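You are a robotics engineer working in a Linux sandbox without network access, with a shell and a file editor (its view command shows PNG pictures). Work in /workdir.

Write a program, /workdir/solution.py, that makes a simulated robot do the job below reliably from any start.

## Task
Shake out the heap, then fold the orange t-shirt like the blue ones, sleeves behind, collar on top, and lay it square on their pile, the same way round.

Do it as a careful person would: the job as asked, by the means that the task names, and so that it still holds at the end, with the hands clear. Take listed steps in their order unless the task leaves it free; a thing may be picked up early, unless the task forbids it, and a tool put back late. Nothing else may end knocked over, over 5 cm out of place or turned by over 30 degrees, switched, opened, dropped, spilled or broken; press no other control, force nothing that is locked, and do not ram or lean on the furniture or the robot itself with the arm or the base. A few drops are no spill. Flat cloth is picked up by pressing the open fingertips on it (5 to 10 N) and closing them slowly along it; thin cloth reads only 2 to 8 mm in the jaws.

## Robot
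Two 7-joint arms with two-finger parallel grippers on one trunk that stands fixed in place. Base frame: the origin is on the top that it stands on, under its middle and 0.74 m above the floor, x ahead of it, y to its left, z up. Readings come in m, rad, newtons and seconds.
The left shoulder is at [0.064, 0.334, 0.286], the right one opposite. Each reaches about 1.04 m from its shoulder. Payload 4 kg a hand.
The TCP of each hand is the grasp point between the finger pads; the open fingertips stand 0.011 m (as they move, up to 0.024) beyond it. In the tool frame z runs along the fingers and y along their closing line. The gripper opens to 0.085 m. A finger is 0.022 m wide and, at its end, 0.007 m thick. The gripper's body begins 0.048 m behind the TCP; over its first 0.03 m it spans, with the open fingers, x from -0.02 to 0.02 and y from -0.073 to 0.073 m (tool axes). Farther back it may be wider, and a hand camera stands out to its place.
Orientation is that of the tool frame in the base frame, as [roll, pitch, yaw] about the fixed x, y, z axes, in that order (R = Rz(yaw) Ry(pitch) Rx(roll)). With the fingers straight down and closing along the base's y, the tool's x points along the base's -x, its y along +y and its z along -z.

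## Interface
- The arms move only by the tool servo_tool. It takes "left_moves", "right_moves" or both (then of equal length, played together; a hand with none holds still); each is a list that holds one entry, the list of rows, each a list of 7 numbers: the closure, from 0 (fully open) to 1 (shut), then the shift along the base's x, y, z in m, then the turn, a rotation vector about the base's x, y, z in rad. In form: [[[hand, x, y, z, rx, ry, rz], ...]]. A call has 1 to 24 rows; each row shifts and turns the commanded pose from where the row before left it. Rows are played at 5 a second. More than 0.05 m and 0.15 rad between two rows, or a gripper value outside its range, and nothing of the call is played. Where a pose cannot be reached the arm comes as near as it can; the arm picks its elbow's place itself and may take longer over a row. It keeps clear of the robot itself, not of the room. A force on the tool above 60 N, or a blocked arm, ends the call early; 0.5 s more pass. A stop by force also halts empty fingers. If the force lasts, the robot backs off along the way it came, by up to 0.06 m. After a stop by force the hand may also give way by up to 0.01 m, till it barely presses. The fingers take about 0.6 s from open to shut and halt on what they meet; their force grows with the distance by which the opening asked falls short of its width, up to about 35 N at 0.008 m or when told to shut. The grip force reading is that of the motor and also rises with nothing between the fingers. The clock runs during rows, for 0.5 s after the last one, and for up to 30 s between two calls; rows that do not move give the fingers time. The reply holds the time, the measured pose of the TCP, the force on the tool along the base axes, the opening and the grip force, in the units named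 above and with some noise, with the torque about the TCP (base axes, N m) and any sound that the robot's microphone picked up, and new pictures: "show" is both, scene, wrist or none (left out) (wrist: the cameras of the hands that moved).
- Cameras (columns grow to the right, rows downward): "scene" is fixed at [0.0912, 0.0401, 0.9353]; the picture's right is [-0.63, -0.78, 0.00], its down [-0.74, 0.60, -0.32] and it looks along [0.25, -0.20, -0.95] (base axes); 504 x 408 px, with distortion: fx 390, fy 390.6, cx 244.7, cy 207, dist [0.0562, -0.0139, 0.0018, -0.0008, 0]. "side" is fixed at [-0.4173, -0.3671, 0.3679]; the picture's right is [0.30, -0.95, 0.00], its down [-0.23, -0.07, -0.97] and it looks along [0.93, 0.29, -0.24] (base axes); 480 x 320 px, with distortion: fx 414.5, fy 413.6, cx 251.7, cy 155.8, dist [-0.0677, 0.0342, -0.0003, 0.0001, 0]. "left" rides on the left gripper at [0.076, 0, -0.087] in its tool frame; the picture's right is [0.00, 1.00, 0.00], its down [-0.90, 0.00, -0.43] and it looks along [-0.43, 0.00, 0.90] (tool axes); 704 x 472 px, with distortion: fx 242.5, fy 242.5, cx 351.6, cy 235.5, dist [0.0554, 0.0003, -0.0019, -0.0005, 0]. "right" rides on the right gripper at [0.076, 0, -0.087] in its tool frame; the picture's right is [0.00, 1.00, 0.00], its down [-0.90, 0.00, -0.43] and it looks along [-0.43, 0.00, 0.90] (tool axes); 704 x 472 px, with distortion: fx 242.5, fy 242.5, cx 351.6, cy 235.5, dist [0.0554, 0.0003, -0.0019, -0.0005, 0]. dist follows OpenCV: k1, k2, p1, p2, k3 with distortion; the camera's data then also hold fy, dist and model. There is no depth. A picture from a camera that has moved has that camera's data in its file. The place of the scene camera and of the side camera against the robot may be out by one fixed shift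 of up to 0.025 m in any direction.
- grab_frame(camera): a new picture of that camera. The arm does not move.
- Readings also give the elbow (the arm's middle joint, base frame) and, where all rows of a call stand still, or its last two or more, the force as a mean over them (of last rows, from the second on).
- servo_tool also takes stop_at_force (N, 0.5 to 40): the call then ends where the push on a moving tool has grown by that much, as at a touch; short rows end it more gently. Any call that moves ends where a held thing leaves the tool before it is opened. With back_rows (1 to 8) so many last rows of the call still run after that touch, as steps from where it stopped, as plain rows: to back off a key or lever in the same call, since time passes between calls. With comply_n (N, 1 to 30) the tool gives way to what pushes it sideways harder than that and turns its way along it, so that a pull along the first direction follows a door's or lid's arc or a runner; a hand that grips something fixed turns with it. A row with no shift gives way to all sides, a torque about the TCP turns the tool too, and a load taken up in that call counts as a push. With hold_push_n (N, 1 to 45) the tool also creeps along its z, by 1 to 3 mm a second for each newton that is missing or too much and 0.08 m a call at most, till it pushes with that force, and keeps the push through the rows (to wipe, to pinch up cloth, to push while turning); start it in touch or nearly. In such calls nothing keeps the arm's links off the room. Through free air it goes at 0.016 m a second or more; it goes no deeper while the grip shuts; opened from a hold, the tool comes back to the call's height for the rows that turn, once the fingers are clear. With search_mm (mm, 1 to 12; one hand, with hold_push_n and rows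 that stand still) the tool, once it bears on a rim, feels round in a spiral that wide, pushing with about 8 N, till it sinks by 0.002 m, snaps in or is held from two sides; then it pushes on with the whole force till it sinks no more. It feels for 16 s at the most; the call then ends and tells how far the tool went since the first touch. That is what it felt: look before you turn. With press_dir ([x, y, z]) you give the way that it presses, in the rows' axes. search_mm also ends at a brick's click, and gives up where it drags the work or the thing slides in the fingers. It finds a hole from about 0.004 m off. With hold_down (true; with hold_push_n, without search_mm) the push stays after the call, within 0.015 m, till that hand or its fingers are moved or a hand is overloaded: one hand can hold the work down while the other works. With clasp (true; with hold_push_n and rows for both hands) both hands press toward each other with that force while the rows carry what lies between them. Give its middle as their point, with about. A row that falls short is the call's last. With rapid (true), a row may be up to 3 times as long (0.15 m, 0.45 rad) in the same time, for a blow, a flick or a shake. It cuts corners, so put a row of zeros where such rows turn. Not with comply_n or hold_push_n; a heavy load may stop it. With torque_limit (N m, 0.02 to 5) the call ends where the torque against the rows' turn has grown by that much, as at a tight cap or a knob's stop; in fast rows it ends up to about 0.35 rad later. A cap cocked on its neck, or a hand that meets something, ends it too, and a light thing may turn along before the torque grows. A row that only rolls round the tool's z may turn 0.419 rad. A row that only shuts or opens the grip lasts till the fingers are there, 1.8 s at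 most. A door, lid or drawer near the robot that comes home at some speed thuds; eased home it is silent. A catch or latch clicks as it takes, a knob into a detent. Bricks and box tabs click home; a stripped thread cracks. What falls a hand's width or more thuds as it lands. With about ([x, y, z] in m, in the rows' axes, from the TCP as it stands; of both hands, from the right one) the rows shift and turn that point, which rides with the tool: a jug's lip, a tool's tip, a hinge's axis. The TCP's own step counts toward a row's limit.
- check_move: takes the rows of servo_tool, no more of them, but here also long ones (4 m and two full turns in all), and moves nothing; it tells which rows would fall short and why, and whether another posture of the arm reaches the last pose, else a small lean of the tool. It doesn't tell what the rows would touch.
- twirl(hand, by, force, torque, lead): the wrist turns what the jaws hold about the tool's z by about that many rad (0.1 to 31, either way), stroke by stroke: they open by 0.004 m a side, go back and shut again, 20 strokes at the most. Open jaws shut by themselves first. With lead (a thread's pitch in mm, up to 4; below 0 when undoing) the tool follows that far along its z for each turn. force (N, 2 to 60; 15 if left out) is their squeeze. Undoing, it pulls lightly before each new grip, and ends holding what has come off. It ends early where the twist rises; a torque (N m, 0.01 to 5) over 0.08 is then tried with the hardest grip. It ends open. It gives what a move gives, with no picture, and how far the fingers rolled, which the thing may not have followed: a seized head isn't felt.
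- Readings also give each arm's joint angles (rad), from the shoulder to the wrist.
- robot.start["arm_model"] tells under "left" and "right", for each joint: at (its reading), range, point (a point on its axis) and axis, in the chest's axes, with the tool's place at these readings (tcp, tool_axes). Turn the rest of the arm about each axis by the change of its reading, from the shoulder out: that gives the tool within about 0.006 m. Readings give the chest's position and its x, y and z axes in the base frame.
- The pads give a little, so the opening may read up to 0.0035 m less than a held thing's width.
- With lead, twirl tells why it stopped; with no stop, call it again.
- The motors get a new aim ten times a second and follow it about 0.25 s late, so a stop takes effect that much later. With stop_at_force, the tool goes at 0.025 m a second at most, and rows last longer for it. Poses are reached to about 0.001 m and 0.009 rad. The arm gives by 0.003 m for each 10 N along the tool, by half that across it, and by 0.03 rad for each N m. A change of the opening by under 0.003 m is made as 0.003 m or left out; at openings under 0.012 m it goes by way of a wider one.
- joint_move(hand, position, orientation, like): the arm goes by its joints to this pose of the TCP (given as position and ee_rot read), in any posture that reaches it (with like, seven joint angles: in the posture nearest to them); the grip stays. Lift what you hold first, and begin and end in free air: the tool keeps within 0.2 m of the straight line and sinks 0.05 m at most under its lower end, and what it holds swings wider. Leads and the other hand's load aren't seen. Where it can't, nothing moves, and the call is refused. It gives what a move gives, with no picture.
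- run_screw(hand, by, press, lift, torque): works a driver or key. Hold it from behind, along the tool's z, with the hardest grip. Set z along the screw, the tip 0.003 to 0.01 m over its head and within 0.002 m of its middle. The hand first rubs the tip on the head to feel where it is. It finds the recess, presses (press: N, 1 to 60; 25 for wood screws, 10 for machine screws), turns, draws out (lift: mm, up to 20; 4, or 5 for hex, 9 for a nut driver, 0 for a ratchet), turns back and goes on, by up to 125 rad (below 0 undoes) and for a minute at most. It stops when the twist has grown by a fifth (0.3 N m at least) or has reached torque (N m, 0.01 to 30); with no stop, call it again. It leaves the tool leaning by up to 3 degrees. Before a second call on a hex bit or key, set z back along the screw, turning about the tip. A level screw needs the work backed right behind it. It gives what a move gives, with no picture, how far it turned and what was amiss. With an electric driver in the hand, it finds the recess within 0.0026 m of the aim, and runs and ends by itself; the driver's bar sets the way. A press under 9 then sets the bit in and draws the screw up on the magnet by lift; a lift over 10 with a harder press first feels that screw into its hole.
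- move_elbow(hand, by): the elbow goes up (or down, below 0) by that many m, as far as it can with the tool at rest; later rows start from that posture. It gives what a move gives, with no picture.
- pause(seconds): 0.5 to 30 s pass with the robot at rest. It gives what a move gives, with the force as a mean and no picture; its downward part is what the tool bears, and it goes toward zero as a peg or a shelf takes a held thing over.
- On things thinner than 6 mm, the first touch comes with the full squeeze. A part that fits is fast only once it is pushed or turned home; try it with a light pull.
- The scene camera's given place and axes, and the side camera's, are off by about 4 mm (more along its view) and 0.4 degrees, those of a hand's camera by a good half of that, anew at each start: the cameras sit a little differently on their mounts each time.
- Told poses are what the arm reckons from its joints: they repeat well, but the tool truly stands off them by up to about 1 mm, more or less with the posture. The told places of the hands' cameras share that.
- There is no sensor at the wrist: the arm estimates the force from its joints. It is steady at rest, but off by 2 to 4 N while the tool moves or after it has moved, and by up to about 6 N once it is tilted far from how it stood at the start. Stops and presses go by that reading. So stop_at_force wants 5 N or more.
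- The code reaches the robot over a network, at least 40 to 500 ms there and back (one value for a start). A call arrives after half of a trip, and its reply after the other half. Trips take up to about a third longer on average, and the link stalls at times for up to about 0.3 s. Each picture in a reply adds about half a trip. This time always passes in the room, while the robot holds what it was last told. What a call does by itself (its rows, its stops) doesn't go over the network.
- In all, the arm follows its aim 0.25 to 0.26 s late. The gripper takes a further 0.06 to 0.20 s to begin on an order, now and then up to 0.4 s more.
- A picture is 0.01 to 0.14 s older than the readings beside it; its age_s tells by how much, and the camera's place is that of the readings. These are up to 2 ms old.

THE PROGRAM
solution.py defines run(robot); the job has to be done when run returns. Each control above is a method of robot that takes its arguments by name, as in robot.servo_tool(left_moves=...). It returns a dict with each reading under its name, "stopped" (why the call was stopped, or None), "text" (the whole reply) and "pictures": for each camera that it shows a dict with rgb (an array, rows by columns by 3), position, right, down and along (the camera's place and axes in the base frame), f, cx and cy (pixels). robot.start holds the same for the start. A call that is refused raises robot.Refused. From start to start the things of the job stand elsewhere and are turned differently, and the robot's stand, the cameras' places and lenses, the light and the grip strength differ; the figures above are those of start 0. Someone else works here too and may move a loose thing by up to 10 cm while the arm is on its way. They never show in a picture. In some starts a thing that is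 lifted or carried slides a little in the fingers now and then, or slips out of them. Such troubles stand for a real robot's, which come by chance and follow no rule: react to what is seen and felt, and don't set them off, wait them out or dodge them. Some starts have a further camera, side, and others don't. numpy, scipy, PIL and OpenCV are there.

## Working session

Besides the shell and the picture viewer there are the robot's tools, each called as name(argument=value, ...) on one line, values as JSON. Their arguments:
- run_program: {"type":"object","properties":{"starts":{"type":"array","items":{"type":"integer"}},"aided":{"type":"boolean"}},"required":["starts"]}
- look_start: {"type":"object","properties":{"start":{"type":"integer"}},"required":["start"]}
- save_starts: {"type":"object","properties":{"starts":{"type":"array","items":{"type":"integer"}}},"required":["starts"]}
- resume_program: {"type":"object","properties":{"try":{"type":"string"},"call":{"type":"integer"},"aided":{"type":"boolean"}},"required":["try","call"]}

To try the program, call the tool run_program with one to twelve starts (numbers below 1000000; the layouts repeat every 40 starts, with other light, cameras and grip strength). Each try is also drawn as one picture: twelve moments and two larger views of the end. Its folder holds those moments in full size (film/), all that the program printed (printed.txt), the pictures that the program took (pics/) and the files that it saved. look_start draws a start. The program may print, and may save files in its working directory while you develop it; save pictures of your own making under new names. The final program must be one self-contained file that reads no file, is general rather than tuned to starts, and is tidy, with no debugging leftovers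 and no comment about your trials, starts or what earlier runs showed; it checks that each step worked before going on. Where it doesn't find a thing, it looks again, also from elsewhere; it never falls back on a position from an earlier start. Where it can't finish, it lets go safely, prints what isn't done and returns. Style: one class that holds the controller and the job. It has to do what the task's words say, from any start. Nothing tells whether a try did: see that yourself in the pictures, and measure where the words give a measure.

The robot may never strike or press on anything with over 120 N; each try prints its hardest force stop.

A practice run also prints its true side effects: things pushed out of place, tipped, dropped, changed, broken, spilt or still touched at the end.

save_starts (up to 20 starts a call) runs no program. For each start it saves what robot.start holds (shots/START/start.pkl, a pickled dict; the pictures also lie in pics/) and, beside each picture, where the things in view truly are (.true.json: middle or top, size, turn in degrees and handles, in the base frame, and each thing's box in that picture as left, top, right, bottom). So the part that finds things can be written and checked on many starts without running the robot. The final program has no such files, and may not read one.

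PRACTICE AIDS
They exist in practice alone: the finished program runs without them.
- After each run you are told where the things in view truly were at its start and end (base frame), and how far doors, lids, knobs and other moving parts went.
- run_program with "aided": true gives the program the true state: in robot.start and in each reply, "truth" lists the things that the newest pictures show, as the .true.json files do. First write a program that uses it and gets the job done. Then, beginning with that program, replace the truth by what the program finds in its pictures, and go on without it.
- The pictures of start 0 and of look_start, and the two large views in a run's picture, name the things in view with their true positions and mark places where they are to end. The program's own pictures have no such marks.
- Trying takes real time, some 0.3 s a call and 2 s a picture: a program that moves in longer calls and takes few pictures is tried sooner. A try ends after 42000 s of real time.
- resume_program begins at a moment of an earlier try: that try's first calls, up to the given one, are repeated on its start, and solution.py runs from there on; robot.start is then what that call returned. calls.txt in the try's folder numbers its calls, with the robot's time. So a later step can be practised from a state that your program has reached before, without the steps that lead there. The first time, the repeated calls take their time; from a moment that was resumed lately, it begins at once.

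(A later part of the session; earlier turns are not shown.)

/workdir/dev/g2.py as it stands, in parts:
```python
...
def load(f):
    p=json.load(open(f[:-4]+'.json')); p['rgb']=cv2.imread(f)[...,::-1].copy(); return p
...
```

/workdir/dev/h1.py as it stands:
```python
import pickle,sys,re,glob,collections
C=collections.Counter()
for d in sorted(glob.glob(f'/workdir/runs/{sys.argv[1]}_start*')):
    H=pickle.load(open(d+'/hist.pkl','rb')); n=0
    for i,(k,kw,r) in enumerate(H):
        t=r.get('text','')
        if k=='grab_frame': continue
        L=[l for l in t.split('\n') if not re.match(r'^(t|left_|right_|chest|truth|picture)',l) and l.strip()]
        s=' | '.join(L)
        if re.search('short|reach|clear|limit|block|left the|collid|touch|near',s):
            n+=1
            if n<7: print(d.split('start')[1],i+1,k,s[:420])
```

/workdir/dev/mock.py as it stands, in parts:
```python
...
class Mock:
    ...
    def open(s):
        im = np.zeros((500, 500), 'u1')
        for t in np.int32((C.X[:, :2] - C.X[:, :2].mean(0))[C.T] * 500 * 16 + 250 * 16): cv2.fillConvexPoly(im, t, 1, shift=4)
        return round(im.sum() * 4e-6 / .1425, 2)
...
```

```bash
cd /workdir; cat > dev/h3.py <<'E'
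import pickle, glob, sys, numpy as np
for run in sys.argv[1:]:
  for d in sorted(glob.glob(f'runs/{run}_start*')):
    try: h=pickle.load(open(d+'/hist.pkl','rb'))
    except Exception as e: print(d,'no hist'); continue
    prev=None
    for i,(k,kw,r) in enumerate(h):
        if k=='servo_tool' and prev is not None:
            hs=[x for x in('left','right') if prev[x+'_grip_width']<.012 and prev[x+'_grip_width']>.0012 and r[x+'_grip_width']>.02]
            if hs:
                t=[t for t in r.get('truth') or [] if 'orange' in t['name']]
                t0=[t for t in prev.get('truth') or [] if 'orange' in t['name']]
                if t:
                    t=t[0]
                    line=np.subtract(prev['left_position'],prev['right_position'])[:2]; L=np.linalg.norm(line)
                    ten=(np.subtract(prev['right_force'],prev['left_force'])[:2]@line/L/2) if len(hs)==2 else 0
                    print(d[5:],i+1,[x[0] for x in hs],'w',[prev[x+'_grip_width'] for x in hs],'gap',round(r[hs[0]+'_grip_width'],3),'span %.3f ten %.1f'%(L,ten),'z',round(prev[hs[0]+'_position'][2],3),round(r[hs[0]+'_position'][2],3),'top',t['top_z'],'STUCK' if t['top_z']>r[hs[0]+'_position'][2]-.035 else '', [c[2] for c in t.get('own_corners',[])])
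        if 'left_grip_width' in r: prev=r
E
python3 dev/h3.py 009 008 | cut -c1-170
```

```text
009_start0 234 ['l'] w [0.0043] gap 0.036 span 0.200 ten 0.0 z 0.032 0.133 top 0.061  [0.002, 0.012, 0.001, 0.001]
009_start0 257 ['r'] w [0.0035] gap 0.036 span 0.816 ten 0.0 z 0.033 0.132 top 0.059  [0.004, 0.012, 0.001, 0.001]
009_start0 281 ['r'] w [0.0041] gap 0.036 span 0.816 ten 0.0 z 0.034 0.134 top 0.054  [0.002, 0.012, 0.001, 0.001]
009_start0 297 ['r'] w [0.0032] gap 0.036 span 0.817 ten 0.0 z 0.034 0.133 top 0.06  [0.016, 0.028, 0.012, 0.027]
009_start0 320 ['r'] w [0.0065] gap 0.036 span 0.818 ten 0.0 z 0.031 0.132 top 0.061  [0.022, 0.016, 0.019, 0.001]
009_start0 344 ['r'] w [0.0059] gap 0.036 span 0.817 ten 0.0 z 0.033 0.133 top 0.051  [0.023, 0.007, 0.015, 0.001]
009_start0 360 ['r'] w [0.0057] gap 0.036 span 0.818 ten 0.0 z 0.032 0.132 top 0.055  [0.002, 0.002, 0.001, 0.001]
009_start0 378 ['l', 'r'] w [0.0035, 0.0043] gap 0.036 span 0.420 ten 3.7 z 0.033 0.133 top 0.045  [0.002, 0.002, 0.001, 0.001]
009_start1 25 ['l'] w [0.0048] gap 0.036 span 0.216 ten 0.0 z 0.032 0.132 top 0.045  [0.002, 0.002, 0.001, 0.004]
009_start1 39 ['l'] w [0.0041] gap 0.036 span 0.215 ten 0.0 z 0.032 0.132 top 0.038  [0.002, 0.011, 0.017, 0.014]
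009_start1 70 ['r'] w [0.0048] gap 0.035 span 0.800 ten 0.0 z 0.033 0.134 top 0.05  [0.002, 0.009, 0.001, 0.015]
009_start1 84 ['l'] w [0.0041] gap 0.036 span 0.216 ten 0.0 z 0.032 0.133 top 0.041  [0.025, 0.017, 0.014, 0.018]
009_start1 104 ['l', 'r'] w [0.0036, 0.0036] gap 0.037 span 0.479 ten -0.3 z 0.032 0.133 top 0.029  [0.014, 0.002, 0.011, 0.021]
009_start1 123 ['l', 'r'] w [0.0036, 0.0041] gap 0.035 span 0.439 ten 3.0 z 0.06 0.16 top 0.037  [0.012, 0.003, 0.013, 0.018]
009_start1 144 ['l', 'r'] w [0.0024, 0.0024] gap 0.036 span 0.277 ten 4.3 z 0.032 0.133 top 0.124 STUCK [0.111, 0.118, 0.001, 0.001]
009_start1 163 ['l', 'r'] w [0.0029, 0.0017] gap 0.036 span 0.301 ten 5.8 z 0.032 0.132 top 0.066  [0.002, 0.002, 0.019, 0.006]
009_start1 182 ['l', 'r'] w [0.0024, 0.0019] gap 0.036 span 0.324 ten 4.4 z 0.032 0.132 top 0.048  [0.002, 0.001, 0.015, 0.007]
009_start1 201 ['l', 'r'] w [0.0024, 0.0029] gap 0.036 span 0.306 ten 4.1 z 0.033 0.132 top 0.046  [0.002, 0.002, 0.016, 0.008]
009_start12 57 ['l'] w [0.006] gap 0.036 span 0.201 ten 0.0 z 0.033 0.133 top 0.056  [0.002, 0.01, 0.001, 0.015]
009_start12 72 ['r'] w [0.0041] gap 0.036 span 0.866 ten 0.0 z 0.032 0.134 top 0.047  [0.002, 0.018, 0.001, 0.001]
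009_start12 98 ['l'] w [0.0048] gap 0.036 span 0.200 ten 0.0 z 0.033 0.133 top 0.056  [0.042, 0.002, 0.008, 0.001]
009_start12 113 ['r'] w [0.0036] gap 0.036 span 0.865 ten 0.0 z 0.032 0.133 top 0.048  [0.002, 0.002, 0.012, 0.018]
009_start12 139 ['r'] w [0.0024] gap 0.036 span 0.865 ten 0.0 z 0.032 0.133 top 0.039  [0.01, 0.002, 0.016, 0.014]
009_start12 154 ['r'] w [0.0032] gap 0.036 span 0.865 ten 0.0 z 0.032 0.132 top 0.045  [0.009, 0.021, 0.003, 0.001]
009_start13 25 ['l'] w [0.0043] gap 0.036 span 0.210 ten 0.0 z 0.033 0.133 top 0.058  [0.007, 0.002, 0.001, 0.005]
009_start13 44 ['r'] w [0.0036] gap 0.036 span 0.609 ten 0.0 z 0.032 0.133 top 0.057  [0.002, 0.003, 0.001, 0.004]
009_start13 58 ['r'] w [0.0032] gap 0.036 span 0.609 ten 0.0 z 0.033 0.133 top 0.051  [0.002, 0.002, 0.002, 0.009]
009_start13 77 ['l', 'r'] w [0.0068, 0.0032] gap 0.036 span 0.448 ten 4.5 z 0.033 0.132 top 0.057  [0.009, 0.018, 0.015, 0.011]
009_start13 95 ['l'] w [0.004] gap 0.036 span 0.582 ten 0.0 z 0.032 0.133 top 0.05  [0.008, 0.024, 0.001, 0.001]
009_start2 23 ['l'] w [0.004] gap 0.036 span 0.725 ten 0.0 z 0.032 0.133 top 0.049  [0.002, 0.007, 0.001, 0.001]
009_start2 37 ['l'] w [0.0036] gap 0.036 span 0.726 ten 0.0 z 0.032 0.134 top 0.043  [0.002, 0.01, 0.001, 0.002]
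009_start2 54 ['l', 'r'] w [0.0032, 0.0044] gap 0.036 span 0.481 ten -0.0 z 0.032 0.133 top 0.034  [0.002, 0.011, 0.008, 0.009]
009_start2 72 ['l', 'r'] w [0.004, 0.004] gap 0.036 span 0.440 ten 0.7 z 0.032 0.132 top 0.038  [0.004, 0.005, 0.012, 0.009]
009_start2 92 ['l', 'r'] w [0.002, 0.002] gap 0.036 span 0.300 ten 6.7 z 0.033 0.132 top 0.125 STUCK [0.008, 0.113, 0.001, 0.004]
009_start2 112 ['l', 'r'] w [0.002, 0.002] gap 0.03 span 0.317 ten 1.9 z 0.041 0.141 top 0.037  [0.036, 0.006, 0.001, 0.017]
009_start2 138 ['r'] w [0.0036] gap 0.036 span 0.288 ten 0.0 z 0.032 0.133 top 0.035  [0.002, 0.003, 0.001, 0.006]
009_start2 153 ['l'] w [0.004] gap 0.036 span 0.727 ten 0.0 z 0.032 0.133 top 0.044  [0.02, 0.007, 0.009, 0.002]
009_start2 170 ['l', 'r'] w [0.0036, 0.0032] gap 0.036 span 0.480 ten -0.0 z 0.032 0.133 top 0.031  [0.002, 0.003, 0.003, 0.007]
009_start2 188 ['l', 'r'] w [0.004, 0.0032] gap 0.036 span 0.439 ten 1.8 z 0.033 0.133 top 0.028  [0.002, 0.005, 0.002, 0.01]
009_start2 209 ['l', 'r'] w [0.0036, 0.0028] gap 0.036 span 0.284 ten 2.9 z 0.034 0.133 top 0.034  [0.004, 0.006, 0.001, 0.007]
009_start20 26 ['l'] w [0.0043] gap 0.036 span 0.173 ten 0.0 z 0.033 0.134 top 0.053  [0.002, 0.004, 0.025, 0.015]
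009_start20 41 ['r'] w [0.0047] gap 0.036 span 0.818 ten 0.0 z 0.032 0.132 top 0.055  [0.005, 0.001, 0.001, 0.001]
009_start20 61 ['l', 'r'] w [0.0036, 0.0036] gap 0.036 span 0.480 ten 1.5 z 0.033 0.133 top 0.032  [0.01, 0.002, 0.01, 0.001]
009_start20 79 ['l', 'r'] w [0.0047, 0.0047] gap 0.036 span 0.220 ten 2.5 z 0.033 0.132 top 0.047  [0.009, 0.018, 0.005, 0.001]
009_start20 97 ['r'] w [0.0043] gap 0.036 span 0.816 ten 0.0 z 0.032 0.132 top 0.042  [0.002, 0.019, 0.01, 0.001]
009_start20 112 ['r'] w [0.0036] gap 0.036 span 0.819 ten 0.0 z 0.032 0.132 top 0.043  [0.007, 0.009, 0.007, 0.002]
009_start20 131 ['l', 'r'] w [0.004, 0.0014] gap 0.036 span 0.481 ten 1.3 z 0.033 0.132 top 0.037  [0.002, 0.002, 0.006, 0.005]
009_start20 148 ['l', 'r'] w [0.0065, 0.0032] gap 0.036 span 0.441 ten 0.7 z 0.033 0.133 top 0.036  [0.002, 0.002, 0.011, 0.003]
009_start20 165 ['l', 'r'] w [0.0025, 0.0036] gap 0.036 span 0.270 ten 3.9 z 0.031 0.131 top 0.05  [0.006, 0.005, 0.001, 0.001]
009_start20 197 ['r'] w [0.0036] gap 0.036 span 0.817 ten 0.0 z 0.032 0.133 top 0.055  [0.013, 0.002, 0.006, 0.037]
009_start20 214 ['r'] w [0.0047] gap 0.036 span 0.816 ten 0.0 z 0.033 0.133 top 0.043  [0.003, 0.005, 0.001, 0.001]
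009_start29 26 ['l'] w [0.0036] gap 0.036 span 0.810 ten 0.0 z 0.033 0.134 top 0.049  [0.002, 0.008, 0.01, 0.001]
009_start29 40 ['r'] w [0.0036] gap 0.036 span 0.738 ten 0.0 z 0.032 0.133 top 0.047  [0.002, 0.003, 0.007, 0.001]
009_start29 62 ['l', 'r'] w [0.0032, 0.0044] gap 0.036 span 0.479 ten 2.6 z 0.247 0.347 top 0.066  [0.002, 0.003, 0.014, 0.001]
009_start3 25 ['l'] w [0.0047] gap 0.036 span 0.841 ten 0.0 z 0.032 0.133 top 0.055  [0.026, 0.002, 0.003, 0.021]
009_start3 40 ['r'] w [0.0039] gap 0.035 span 0.769 ten 0.0 z 0.032 0.132 top 0.05  [0.016, 0.002, 0.001, 0.006]
009_start3 60 ['l', 'r'] w [0.0039, 0.0039] gap 0.036 span 0.480 ten -0.0 z 0.032 0.132 top 0.122 STUCK [0.014, 0.004, 0.002, 0.114]
009_start3 78 ['l', 'r'] w [0.0035, 0.0039] gap 0.036 span 0.432 ten 4.0 z 0.201 0.3 top 0.077  [0.001, 0.004, 0.004, 0.045]
009_start3 99 ['r'] w [0.0035] gap 0.036 span 0.770 ten 0.0 z 0.032 0.133 top 0.048  [0.002, 0.018, 0.003, 0.003]
009_start3 133 ['r'] w [0.0039] gap 0.035 span 0.769 ten 0.0 z 0.032 0.132 top 0.05  [0.002, 0.013, 0.001, 0.001]
009_start3 163 ['r'] w [0.0059] gap 0.036 span 0.769 ten 0.0 z 0.033 0.133 top 0.048  [0.002, 0.011, 0.001, 0.003]
009_start3 178 ['r'] w [0.0031] gap 0.036 span 0.769 ten 0.0 z 0.032 0.132 top 0.04  [0.002, 0.002, 0.001, 0.001]
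009_start3 198 ['l', 'r'] w [0.0043, 0.0039] gap 0.036 span 0.480 ten -0.4 z 0.032 0.132 top 0.029  [0.014, 0.001, -0.01, 0.003]
009_start3 214 ['l', 'r'] w [0.0062, 0.0051] gap 0.036 span 0.425 ten 9.2 z 0.032 0.132 top 0.039  [-0.004, 0.002, 0.002, -0.051]
009_start3 233 ['l', 'r'] w [0.0035, 0.0027] gap 0.035 span 0.271 ten 2.9 z 0.034 0.134 top 0.059  [0.006, 0.001, 0.009, 0.002]
009_start32 26 ['r'] w [0.0047] gap 0.036 span 0.600 ten 0.0 z 0.032 0.133 top 0.061  [0.002, 0.007, 0.01, 0.001]
009_start32 46 ['r'] w [0.0065] gap 0.036 span 0.600 ten 0.0 z 0.032 0.132 top 0.045  [0.007, 0.002, 0.001, 0.001]
009_start32 73 ['l', 'r'] w [0.0065, 0.0036] gap 0.036 span 0.430 ten 5.5 z 0.035 0.133 top 0.034  [0.008, 0.005, 0.002, 0.001]
009_start32 93 ['r'] w [0.0029] gap 0.036 span 0.598 ten 0.0 z 0.032 0.132 top 0.045  [0.005, 0.011, 0.005, 0.013]
009_start32 115 ['r'] w [0.0036] gap 0.036 span 0.599 ten 0.0 z 0.032 0.133 top 0.052  [0.008, 0.001, 0.001, 0.001]
009_start32 142 ['l', 'r'] w [0.0043, 0.0036] gap 0.036 span 0.478 ten 3.4 z 0.032 0.132 top 0.038  [0.005, 0.003, 0.001, 0.001]
009_start32 184 ['l', 'r'] w [0.004, 0.004] gap 0.036 span 0.443 ten 0.2 z 0.032 0.133 top 0.035  [0.002, 0.008, 0.007, 0.019]
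009_start32 204 ['l', 'r'] w [0.0032, 0.0025] gap 0.036 span 0.277 ten 5.5 z 0.034 0.133 top 0.03  [0.002, 0.013, 0.001, 0.001]
009_start32 223 ['l', 'r'] w [0.0025, 0.0025] gap 0.036 span 0.269 ten 1.9 z 0.033 0.133 top 0.034  [0.011, 0.013, 0.005, 0.018]
009_start34 26 ['l'] w [0.0045] gap 0.036 span 0.199 ten 0.0 z 0.033 0.133 top 0.055  [0.002, 0.018, 0.001, 0.001]
009_start34 41 ['l'] w [0.0047] gap 0.036 span 0.199 ten 0.0 z 0.034 0.132 top 0.058  [0.02, 0.021, 0.011, 0.001]
009_start34 55 ['l'] w [0.0032] gap 0.035 span 0.199 ten 0.0 z 0.033 0.132 top 0.046  [0.007, 0.002, 0.029, 0.034]
009_start34 77 ['l', 'r'] w [0.0035, 0.0032] gap 0.036 span 0.469 ten 4.3 z 0.035 0.133 top 0.039  [0.019, 0.007, 0.001, 0.001]
009_start34 92 ['l'] w [0.004] gap 0.036 span 0.198 ten 0.0 z 0.032 0.133 top 0.037  [0.023, 0.013, 0.001, 0.015]
009_start34 111 ['l', 'r'] w [0.0045, 0.0032] gap 0.036 span 0.481 ten 1.9 z 0.032 0.133 top 0.034  [0.018, 0.013, 0.002, 0.033]
009_start34 130 ['l', 'r'] w [0.006, 0.004] gap 0.036 span 0.439 ten 2.2 z 0.034 0.132 top 0.049  [0.002, 0.008, 0.001, 0.038]
009_start34 149 ['l', 'r'] w [0.0027, 0.0035] gap 0.035 span 0.269 ten 5.6 z 0.032 0.131 top 0.034  [0.015, 0.024, 0.019, 0.001]
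009_start34 164 ['l', 'r'] w [0.0027, 0.004] gap 0.03 span 0.267 ten 1.2 z 0.04 0.139 top 0.042  [0.016, 0.022, 0.019, 0.033]
009_start34 178 ['l', 'r'] w [0.0025, 0.0025] gap 0.03 span 0.302 ten 1.2 z 0.04 0.139 top 0.042  [0.016, 0.022, 0.024, 0.033]
009_start34 191 ['l', 'r'] w [0.0032, 0.004] gap 0.03 span 0.135 ten 0.7 z 0.049 0.149 top 0.05  [0.011, 0.026, 0.017, 0.018]
009_start34 213 ['l', 'r'] w [0.0047, 0.0047] gap 0.041 span 0.128 ten 15.5 z 0.081 0.181 top 0.098  [0.072, 0.002, 0.047, 0.053]
009_start39 26 ['l'] w [0.0036] gap 0.036 span 0.872 ten 0.0 z 0.032 0.132 top 0.051  [0.007, 0.002, 0.001, 0.004]
009_start39 40 ['l'] w [0.0052] gap 0.036 span 0.873 ten 0.0 z 0.031 0.133 top 0.055  [0.002, 0.014, 0.006, 0.013]
009_start39 64 ['l', 'r'] w [0.0052, 0.0049] gap 0.036 span 0.468 ten 4.3 z 0.033 0.132 top 0.04  [0.024, 0.002, 0.006, 0.008]
009_start39 90 ['r'] w [0.0049] gap 0.036 span 0.614 ten 0.0 z 0.032 0.133 top 0.073  [0.002, 0.002, 0.001, 0.012]
009_start39 105 ['r'] w [0.0036] gap 0.036 span 0.613 ten 0.0 z 0.032 0.134 top 0.042  [0.002, 0.002, 0.019, 0.001]
009_start6 26 ['r'] w [0.004] gap 0.036 span 0.832 ten 0.0 z 0.032 0.133 top 0.045  [0.008, 0.001, 0.009, 0.002]
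009_start6 42 ['r'] w [0.0063] gap 0.036 span 0.833 ten 0.0 z 0.031 0.132 top 0.037  [0.002, 0.006, 0.007, 0.018]
009_start6 62 ['l', 'r'] w [0.0063, 0.0043] gap 0.036 span 0.480 ten 2.6 z 0.072 0.172 top 0.039  [0.005, 0.002, -0.002, 0.008]
009_start6 77 ['r'] w [0.0043] gap 0.036 span 0.833 ten 0.0 z 0.032 0.134 top 0.039  [0.002, 0.002, 0.004, 0.011]
009_start6 108 ['r'] w [0.0043] gap 0.036 span 0.833 ten 0.0 z 0.032 0.134 top 0.035  [0.002, 0.004, 0.013, 0.01]
009_start6 123 ['r'] w [0.0043] gap 0.036 span 0.832 ten 0.0 z 0.032 0.132 top 0.038  [0.011, 0.002, 0.004, 0.011]
009_start6 141 ['l', 'r'] w [0.004, 0.004] gap 0.036 span 0.479 ten -0.1 z 0.073 0.172 top 0.024  [0.002, 0.004, 0.01, 0.004]
009_start6 160 ['l', 'r'] w [0.004, 0.0063] gap 0.036 span 0.440 ten -0.2 z 0.032 0.133 top 0.056  [0.04, 0.004, 0.019, 0.017]
009_start6 186 ['l'] w [0.0026] gap 0.06 span 0.252 ten 0.0 z 0.04 0.14 top 0.05  [0.023, 0.01, 0.018, 0.017]
009_start6 201 ['l'] w [0.004] gap 0.036 span 0.170 ten 0.0 z 0.032 0.132 top 0.039  [0.002, 0.001, 0.016, 0.007]
```

```bash
cd /workdir; ls runs/003_start10; tail -3 runs/003_start10/calls.txt | cut -c1-200; tail -5 runs/003_start10/printed.txt | cut -c1-300; grep -l check_move runs/*/calls.txt | head; python3 dev/h1.py 009 | cut -c1-260 | head -70
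```

```text
calls.txt
film
film.png
pics
printed.txt
solution.py
11 21.8 s grab_frame
12 22.3 s grab_frame
13 22.6 s grab_frame
   truth {'centre': [0.367, -0.067, 0.024], 'corners': [[0.285, 0.027, 0.007], [0.32, -0.155, 0.036], [0.414, -0.178, 0.013], [0.432, 0.024, 0.01]], 'top_z': 0.067, 'own_corners': [[0.416, -0.112, 0.002], [0.429, -0.021, 0.002], [0.413, 0.016, 0.001], [0.37, -0.161, 0.001]], 'lies_open': 0.21, 'neck
[11.2 / 137s] shut l [0.4003, 0.3499, 0.2998] F[-0.9, 0.0, -0.1] w0.0851 r [0.3662, -0.0683, 0.0451] F[1.2, -0.5, 0.5] w0.0129
[16.7 / 305s] up l [0.4004, 0.3498, 0.2998] F[-0.9, -0.1, -0.2] w0.0851 r [0.3678, -0.0676, 0.5181] F[0.8, 0.2, -2.3] w0.0126
[21.0 / 412s] look l [0.3743, 0.2622, 0.3003] F[-1.5, 2.6, -1.0] w0.0851 r [0.3679, -0.0678, 0.5181] F[1.0, 0.3, -2.5] w0.0126
   truth {'centre': [0.369, -0.069, 0.46], 'corners': [[0.301, 0.004, 0.396], [0.316, -0.124, 0.466], [0.431, -0.139, 0.389], [0.451, -0.027, 0.476]], 'top_z': 0.539, 'own_corners': [[0.407, -0.073, 0.393], [0.427, -0.034, 0.455], [0.393, -0.001, 0.41], [0.377, -0.095, 0.328]], 'lies_open': 0.14, 'n
1 161 servo_tool right hand out of reach, approached as far as the arm can: row 1 (row 1: joint 6 at its end (1 is at the shoulder); short by 0.005 m and 0.0 rad) | left joints allow a turn about the tool's z of: [2.094, -4.189] | right joints allow a turn abo
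1 180 servo_tool right hand out of reach, approached as far as the arm can: row 1 (row 1: joint 6 at its end (1 is at the shoulder); short by 0.009 m and 0.0 rad) | left joints allow a turn about the tool's z of: [3.491, -2.618] | right joints allow a turn abo
1 199 servo_tool right hand out of reach, approached as far as the arm can: row 1 (row 1: joint 6 at its end (1 is at the shoulder); short by 0.008 m and 0.0 rad) | left joints allow a turn about the tool's z of: [3.665, -2.618] | right joints allow a turn abo
12 32 servo_tool left hand out of reach, approached as far as the arm can: row 2 (row 2: the arm would meet the other arm; short by 0.093 m and 0.279 rad) | left joints allow a turn about the tool's z of: [2.094, 0.0] | right joints allow a turn about the tool
12 70 servo_tool right hand out of reach, approached as far as the arm can: row 1 (row 1: joint 6 at its end (1 is at the shoulder); short by 0.018 m and 0.0 rad) | right joints allow a turn about the tool's z of: [1.396, -4.712]
12 111 servo_tool right hand out of reach, approached as far as the arm can: row 1 (row 1: joint 6 at its end (1 is at the shoulder); short by 0.02 m and 0.0 rad) | right joints allow a turn about the tool's z of: [1.571, -4.712]
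12 137 servo_tool right hand out of reach, approached as far as the arm can: row 1 (row 1: joint 6 at its end (1 is at the shoulder); short by 0.025 m and 0.0 rad) | right joints allow a turn about the tool's z of: [0.524, -5.585]
13 26 servo_tool left joints allow a turn about the tool's z of: [4.363, -2.618] | right joints allow a turn about the tool's z of: [3.142, -2.793] | stops so far: 1, the hardest at 71 N | stopped in row 10 (left hand): the force on the tool passed its limit a
13 28 servo_tool left joints allow a turn about the tool's z of: [4.189, -2.793] | right joints allow a turn about the tool's z of: [3.142, -2.793] | stops so far: 2, the hardest at 71 N | stopped in row 4 (left hand): the force on the tool passed its limit at
13 93 servo_tool left hand out of reach, approached as far as the arm can: row 1 (row 1: joint 6 at its end (1 is at the shoulder); short by 0.015 m and 0.0 rad) | left joints allow a turn about the tool's z of: [5.411, -0.698] | stops so far: 2, the hardest a
20 166 servo_tool left hand out of reach, approached as far as the arm can: row 1 (row 1: the arm would meet the other arm; short by 0.022 m and 0.0 rad) | left joints allow a turn about the tool's z of: [1.745, -2.269] | right joints allow a turn about the to
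29 61 servo_tool left hand out of reach, approached as far as the arm can: row 4 (row 4: the arm would meet the robot's body; short by 0.009 m and 0.0 rad) | left joints allow a turn about the tool's z of: [0.873, -0.698] | right joints allow a turn about the 
29 73 servo_tool left hand out of reach, approached as far as the arm can: row 1 (row 1: the arm would meet the robot's body; short by 0.008 m and 0.0 rad) | left joints allow a turn about the tool's z of: [0.0, -0.349]
29 77 servo_tool left hand out of reach, approached as far as the arm can: row 1 (row 1: the arm would meet the robot's body; short by 0.015 m and 0.0 rad) | left joints allow a turn about the tool's z of: [3.316, -1.047]
29 80 servo_tool left hand out of reach, approached as far as the arm can: row 2 (row 2: the arm would meet the robot's body; short by 0.003 m and 0.0 rad) | left joints allow a turn about the tool's z of: [2.094, -0.175]
29 81 servo_tool left hand out of reach, approached as far as the arm can: row 1 (row 1: the arm would meet the robot's body; short by 0.015 m and 0.0 rad) | left joints allow a turn about the tool's z of: [2.094, -0.175]
3 38 servo_tool right hand out of reach, approached as far as the arm can: row 1 (row 1: joint 6 at its end (1 is at the shoulder); short by 0.012 m and 0.0 rad) | right joints allow a turn about the tool's z of: [2.967, -3.316]
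3 77 servo_tool right hand out of reach, approached as far as the arm can: row 6 (row 6: the arm would meet the robot's body; short by 0.032 m and 0.052 rad) | left joints allow a turn about the tool's z of: [1.745, -5.585] | right joints allow a turn about th
3 97 servo_tool right hand out of reach, approached as far as the arm can: row 1 (row 1: joint 6 at its end (1 is at the shoulder); short by 0.012 m and 0.0 rad) | right joints allow a turn about the tool's z of: [0.698, -5.411]
3 131 servo_tool right hand out of reach, approached as far as the arm can: row 1 (row 1: joint 6 at its end (1 is at the shoulder); short by 0.012 m and 0.0 rad) | right joints allow a turn about the tool's z of: [0.698, -5.411]
3 161 servo_tool right hand out of reach, approached as far as the arm can: row 1 (row 1: joint 6 at its end (1 is at the shoulder); short by 0.012 m and 0.0 rad) | right joints allow a turn about the tool's z of: [0.698, -5.411]
3 176 servo_tool right hand out of reach, approached as far as the arm can: row 1 (row 1: joint 6 at its end (1 is at the shoulder); short by 0.012 m and 0.0 rad) | right joints allow a turn about the tool's z of: [1.047, -5.061]
32 79 servo_tool left joints allow a turn about the tool's z of: [6.109, -1.571] | right joints allow a turn about the tool's z of: [1.745, -6.283] | stops so far: 1, the hardest at 72 N | stopped in row 2 (right hand): the force on the tool passed its limit a
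32 202 servo_tool right hand out of reach, approached as far as the arm can: row 3 (row 3: joint 6 at its end (1 is at the shoulder); short by 0.009 m and 0.0 rad) | left joints allow a turn about the tool's z of: [1.047, -5.236] | right joints allow a turn ab
34 1 servo_tool left hand out of reach, approached as far as the arm can: row 7 (row 7: joint 6, 7 at its end (1 is at the shoulder); short by 0.007 m and 0.14 rad) | left joints allow a turn about the tool's z of: [0.0, -6.283] | right joints allow a turn abo
34 5 servo_tool left hand out of reach, approached as far as the arm can: row 2 (row 2: joint 6, 7 at its end (1 is at the shoulder); short by 0.033 m and 0.332 rad) | left joints allow a turn about the tool's z of: [0.0, -6.283] | right joints allow a turn ab
34 7 servo_tool left hand out of reach, approached as far as the arm can: row 2 (row 2: joint 6, 7 at its end (1 is at the shoulder); short by 0.022 m and 0.279 rad) | left joints allow a turn about the tool's z of: [0.0, -6.283] | right joints allow a turn ab
39 88 servo_tool right hand out of reach, approached as far as the arm can: row 1 (row 1: joint 6 at its end (1 is at the shoulder); short by 0.021 m and 0.0 rad) | right joints allow a turn about the tool's z of: [0.698, -5.411]
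39 103 servo_tool right hand out of reach, approached as far as the arm can: row 1 (row 1: joint 6 at its end (1 is at the shoulder); short by 0.018 m and 0.0 rad) | right joints allow a turn about the tool's z of: [1.745, -4.363]
6 61 servo_tool left hand out of reach, approached as far as the arm can: row 10 (row 10: the arm would meet the robot's body; short by 0.015 m and 0.017 rad) | left joints allow a turn about the tool's z of: [2.967, -2.269] | right joints allow a turn about t
6 140 servo_tool left hand out of reach, approached as far as the arm can: row 10 (row 10: the arm would meet the robot's body; short by 0.017 m and 0.017 rad) | left joints allow a turn about the tool's z of: [2.967, -2.094] | right joints allow a turn about 
```

```bash
cd /workdir; cat dev/g2.py | head -60; cat dev/x5.py; ls dev; wc -l dev/mock*.py
```

```text
import sys,glob,json,pickle; sys.path.insert(0,'/workdir/dev')
from core import *; from mont import mont
def proj(pic,P):
    r=P-np.array(pic['position']); x,y,d=(r@np.array(pic[a]) for a in('right','down','along')); ok=d>.02; x=x/np.maximum(d,.02); y=y/np.maximum(d,.02)
    k1,k2,p1,p2,k3=pic['dist']; r2=np.minimum(x*x+y*y,4); s=1+r2*(k1+r2*(k2+r2*k3))
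    u=(x*s+2*p1*x*y+p2*(r2+2*x*x))*pic['f']+pic['cx']; v=(y*s+2*p2*x*y+p1*(r2+2*y*y))*pic['fy']+pic['cy']
    return np.where(ok&(r2<4),u,-9),v
def top(pic,z=0):
    u,v=proj(pic,np.dstack([GRID,np.full(GRID.shape[:2],z)])); return cv2.remap(pic['rgb'],u.astype('f4'),v.astype('f4'),1)
def load(f):
    p=json.load(open(f[:-4]+'.json')); p['rgb']=cv2.imread(f)[...,::-1].copy(); return p
if __name__=='__main__':
    T=[]
    for s in (13,32,0,1,3,6,12,20,29,39):
        fs=[f for f in sorted(glob.glob(f'/workdir/runs/009_start{s}/pics/*.png')) if not '/000_' in f][:3]
        ims=[top(load(f)).astype('f4') for f in fs[:2]]; w=[(i.sum(-1,keepdims=True)>120)+1e-3 for i in ims]
        im=((ims[0]*w[0]+ims[1]*w[1])/(w[0]+w[1])).astype('u1')[::-1,::-1,::-1].copy()
        e=np.load(f'/workdir/runs/009_start{s}/edge.npy')[::-1,::-1]; im[abs(e)<.0021]=(0,0,255)
        for x in np.arange(0,.8,.1):
            for y in np.arange(-.6,.7,.1): cv2.circle(im,(int(699-(y+.7)/CELL),int(499-(x+.2)/CELL)),2,(255,255,255),-1)
        cv2.putText(im,str(s),(5,30),0,1,(0,255,255),2); T.append(im)
    cv2.imwrite('/workdir/v/a.png',mont(T,3,.9))
import sys,time; sys.path.insert(0,'/workdir/dev')
import mock; from mock import Mock, os
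S=int(sys.argv[1]); mode=sys.argv[2] if len(sys.argv)>2 else ''
G={}; exec(open('/workdir/dev/core.py').read()+open('/workdir/dev/dbg.py').read().replace('MOCK = False','MOCK = True'),G)
class Proxy:
    def __init__(s,m): s.m=m; s.start=m.start; s.Refused=m.Refused; s.film=m.film; s.shot=m.shot
    def __getattr__(s,k): return lambda **kw: getattr(s.m,k)(**kw)
d=f'/workdir/runs/mock_start{S}'; os.system(f'rm -rf {d}'); os.makedirs(d); os.chdir(d)
m=Mock(S,bend=.018); t=time.time(); G['run'](Proxy(m))
open('log.txt','a').write('\n'.join(map(str,m.notes))+f'\nmingap {m.mingap} t {m.t} real {time.time()-t}\n')
base.py
base2.py
build.py
cloth.py
core.py
dbg.py
e1.py
e2.py
e3.py
e4.py
g1.py
g2.py
geo.py
h1.py
h2.py
h3.py
heap0.npy
heap12.npy
heap3.npy
heap6.npy
heap7.npy
jit.py
k1.py
k1.sh
kin.py
lay.pkl
mock.py
mock0.py
mont.py
p
sh2.py
sheet.py
t1.py
t2.py
t3.py
t4.py
t5.py
v1.py
vis.py
x1.py
x2.py
x3.py
x4.py
x5.py
  197 dev/mock.py
   26 dev/mock0.py
  223 total
```

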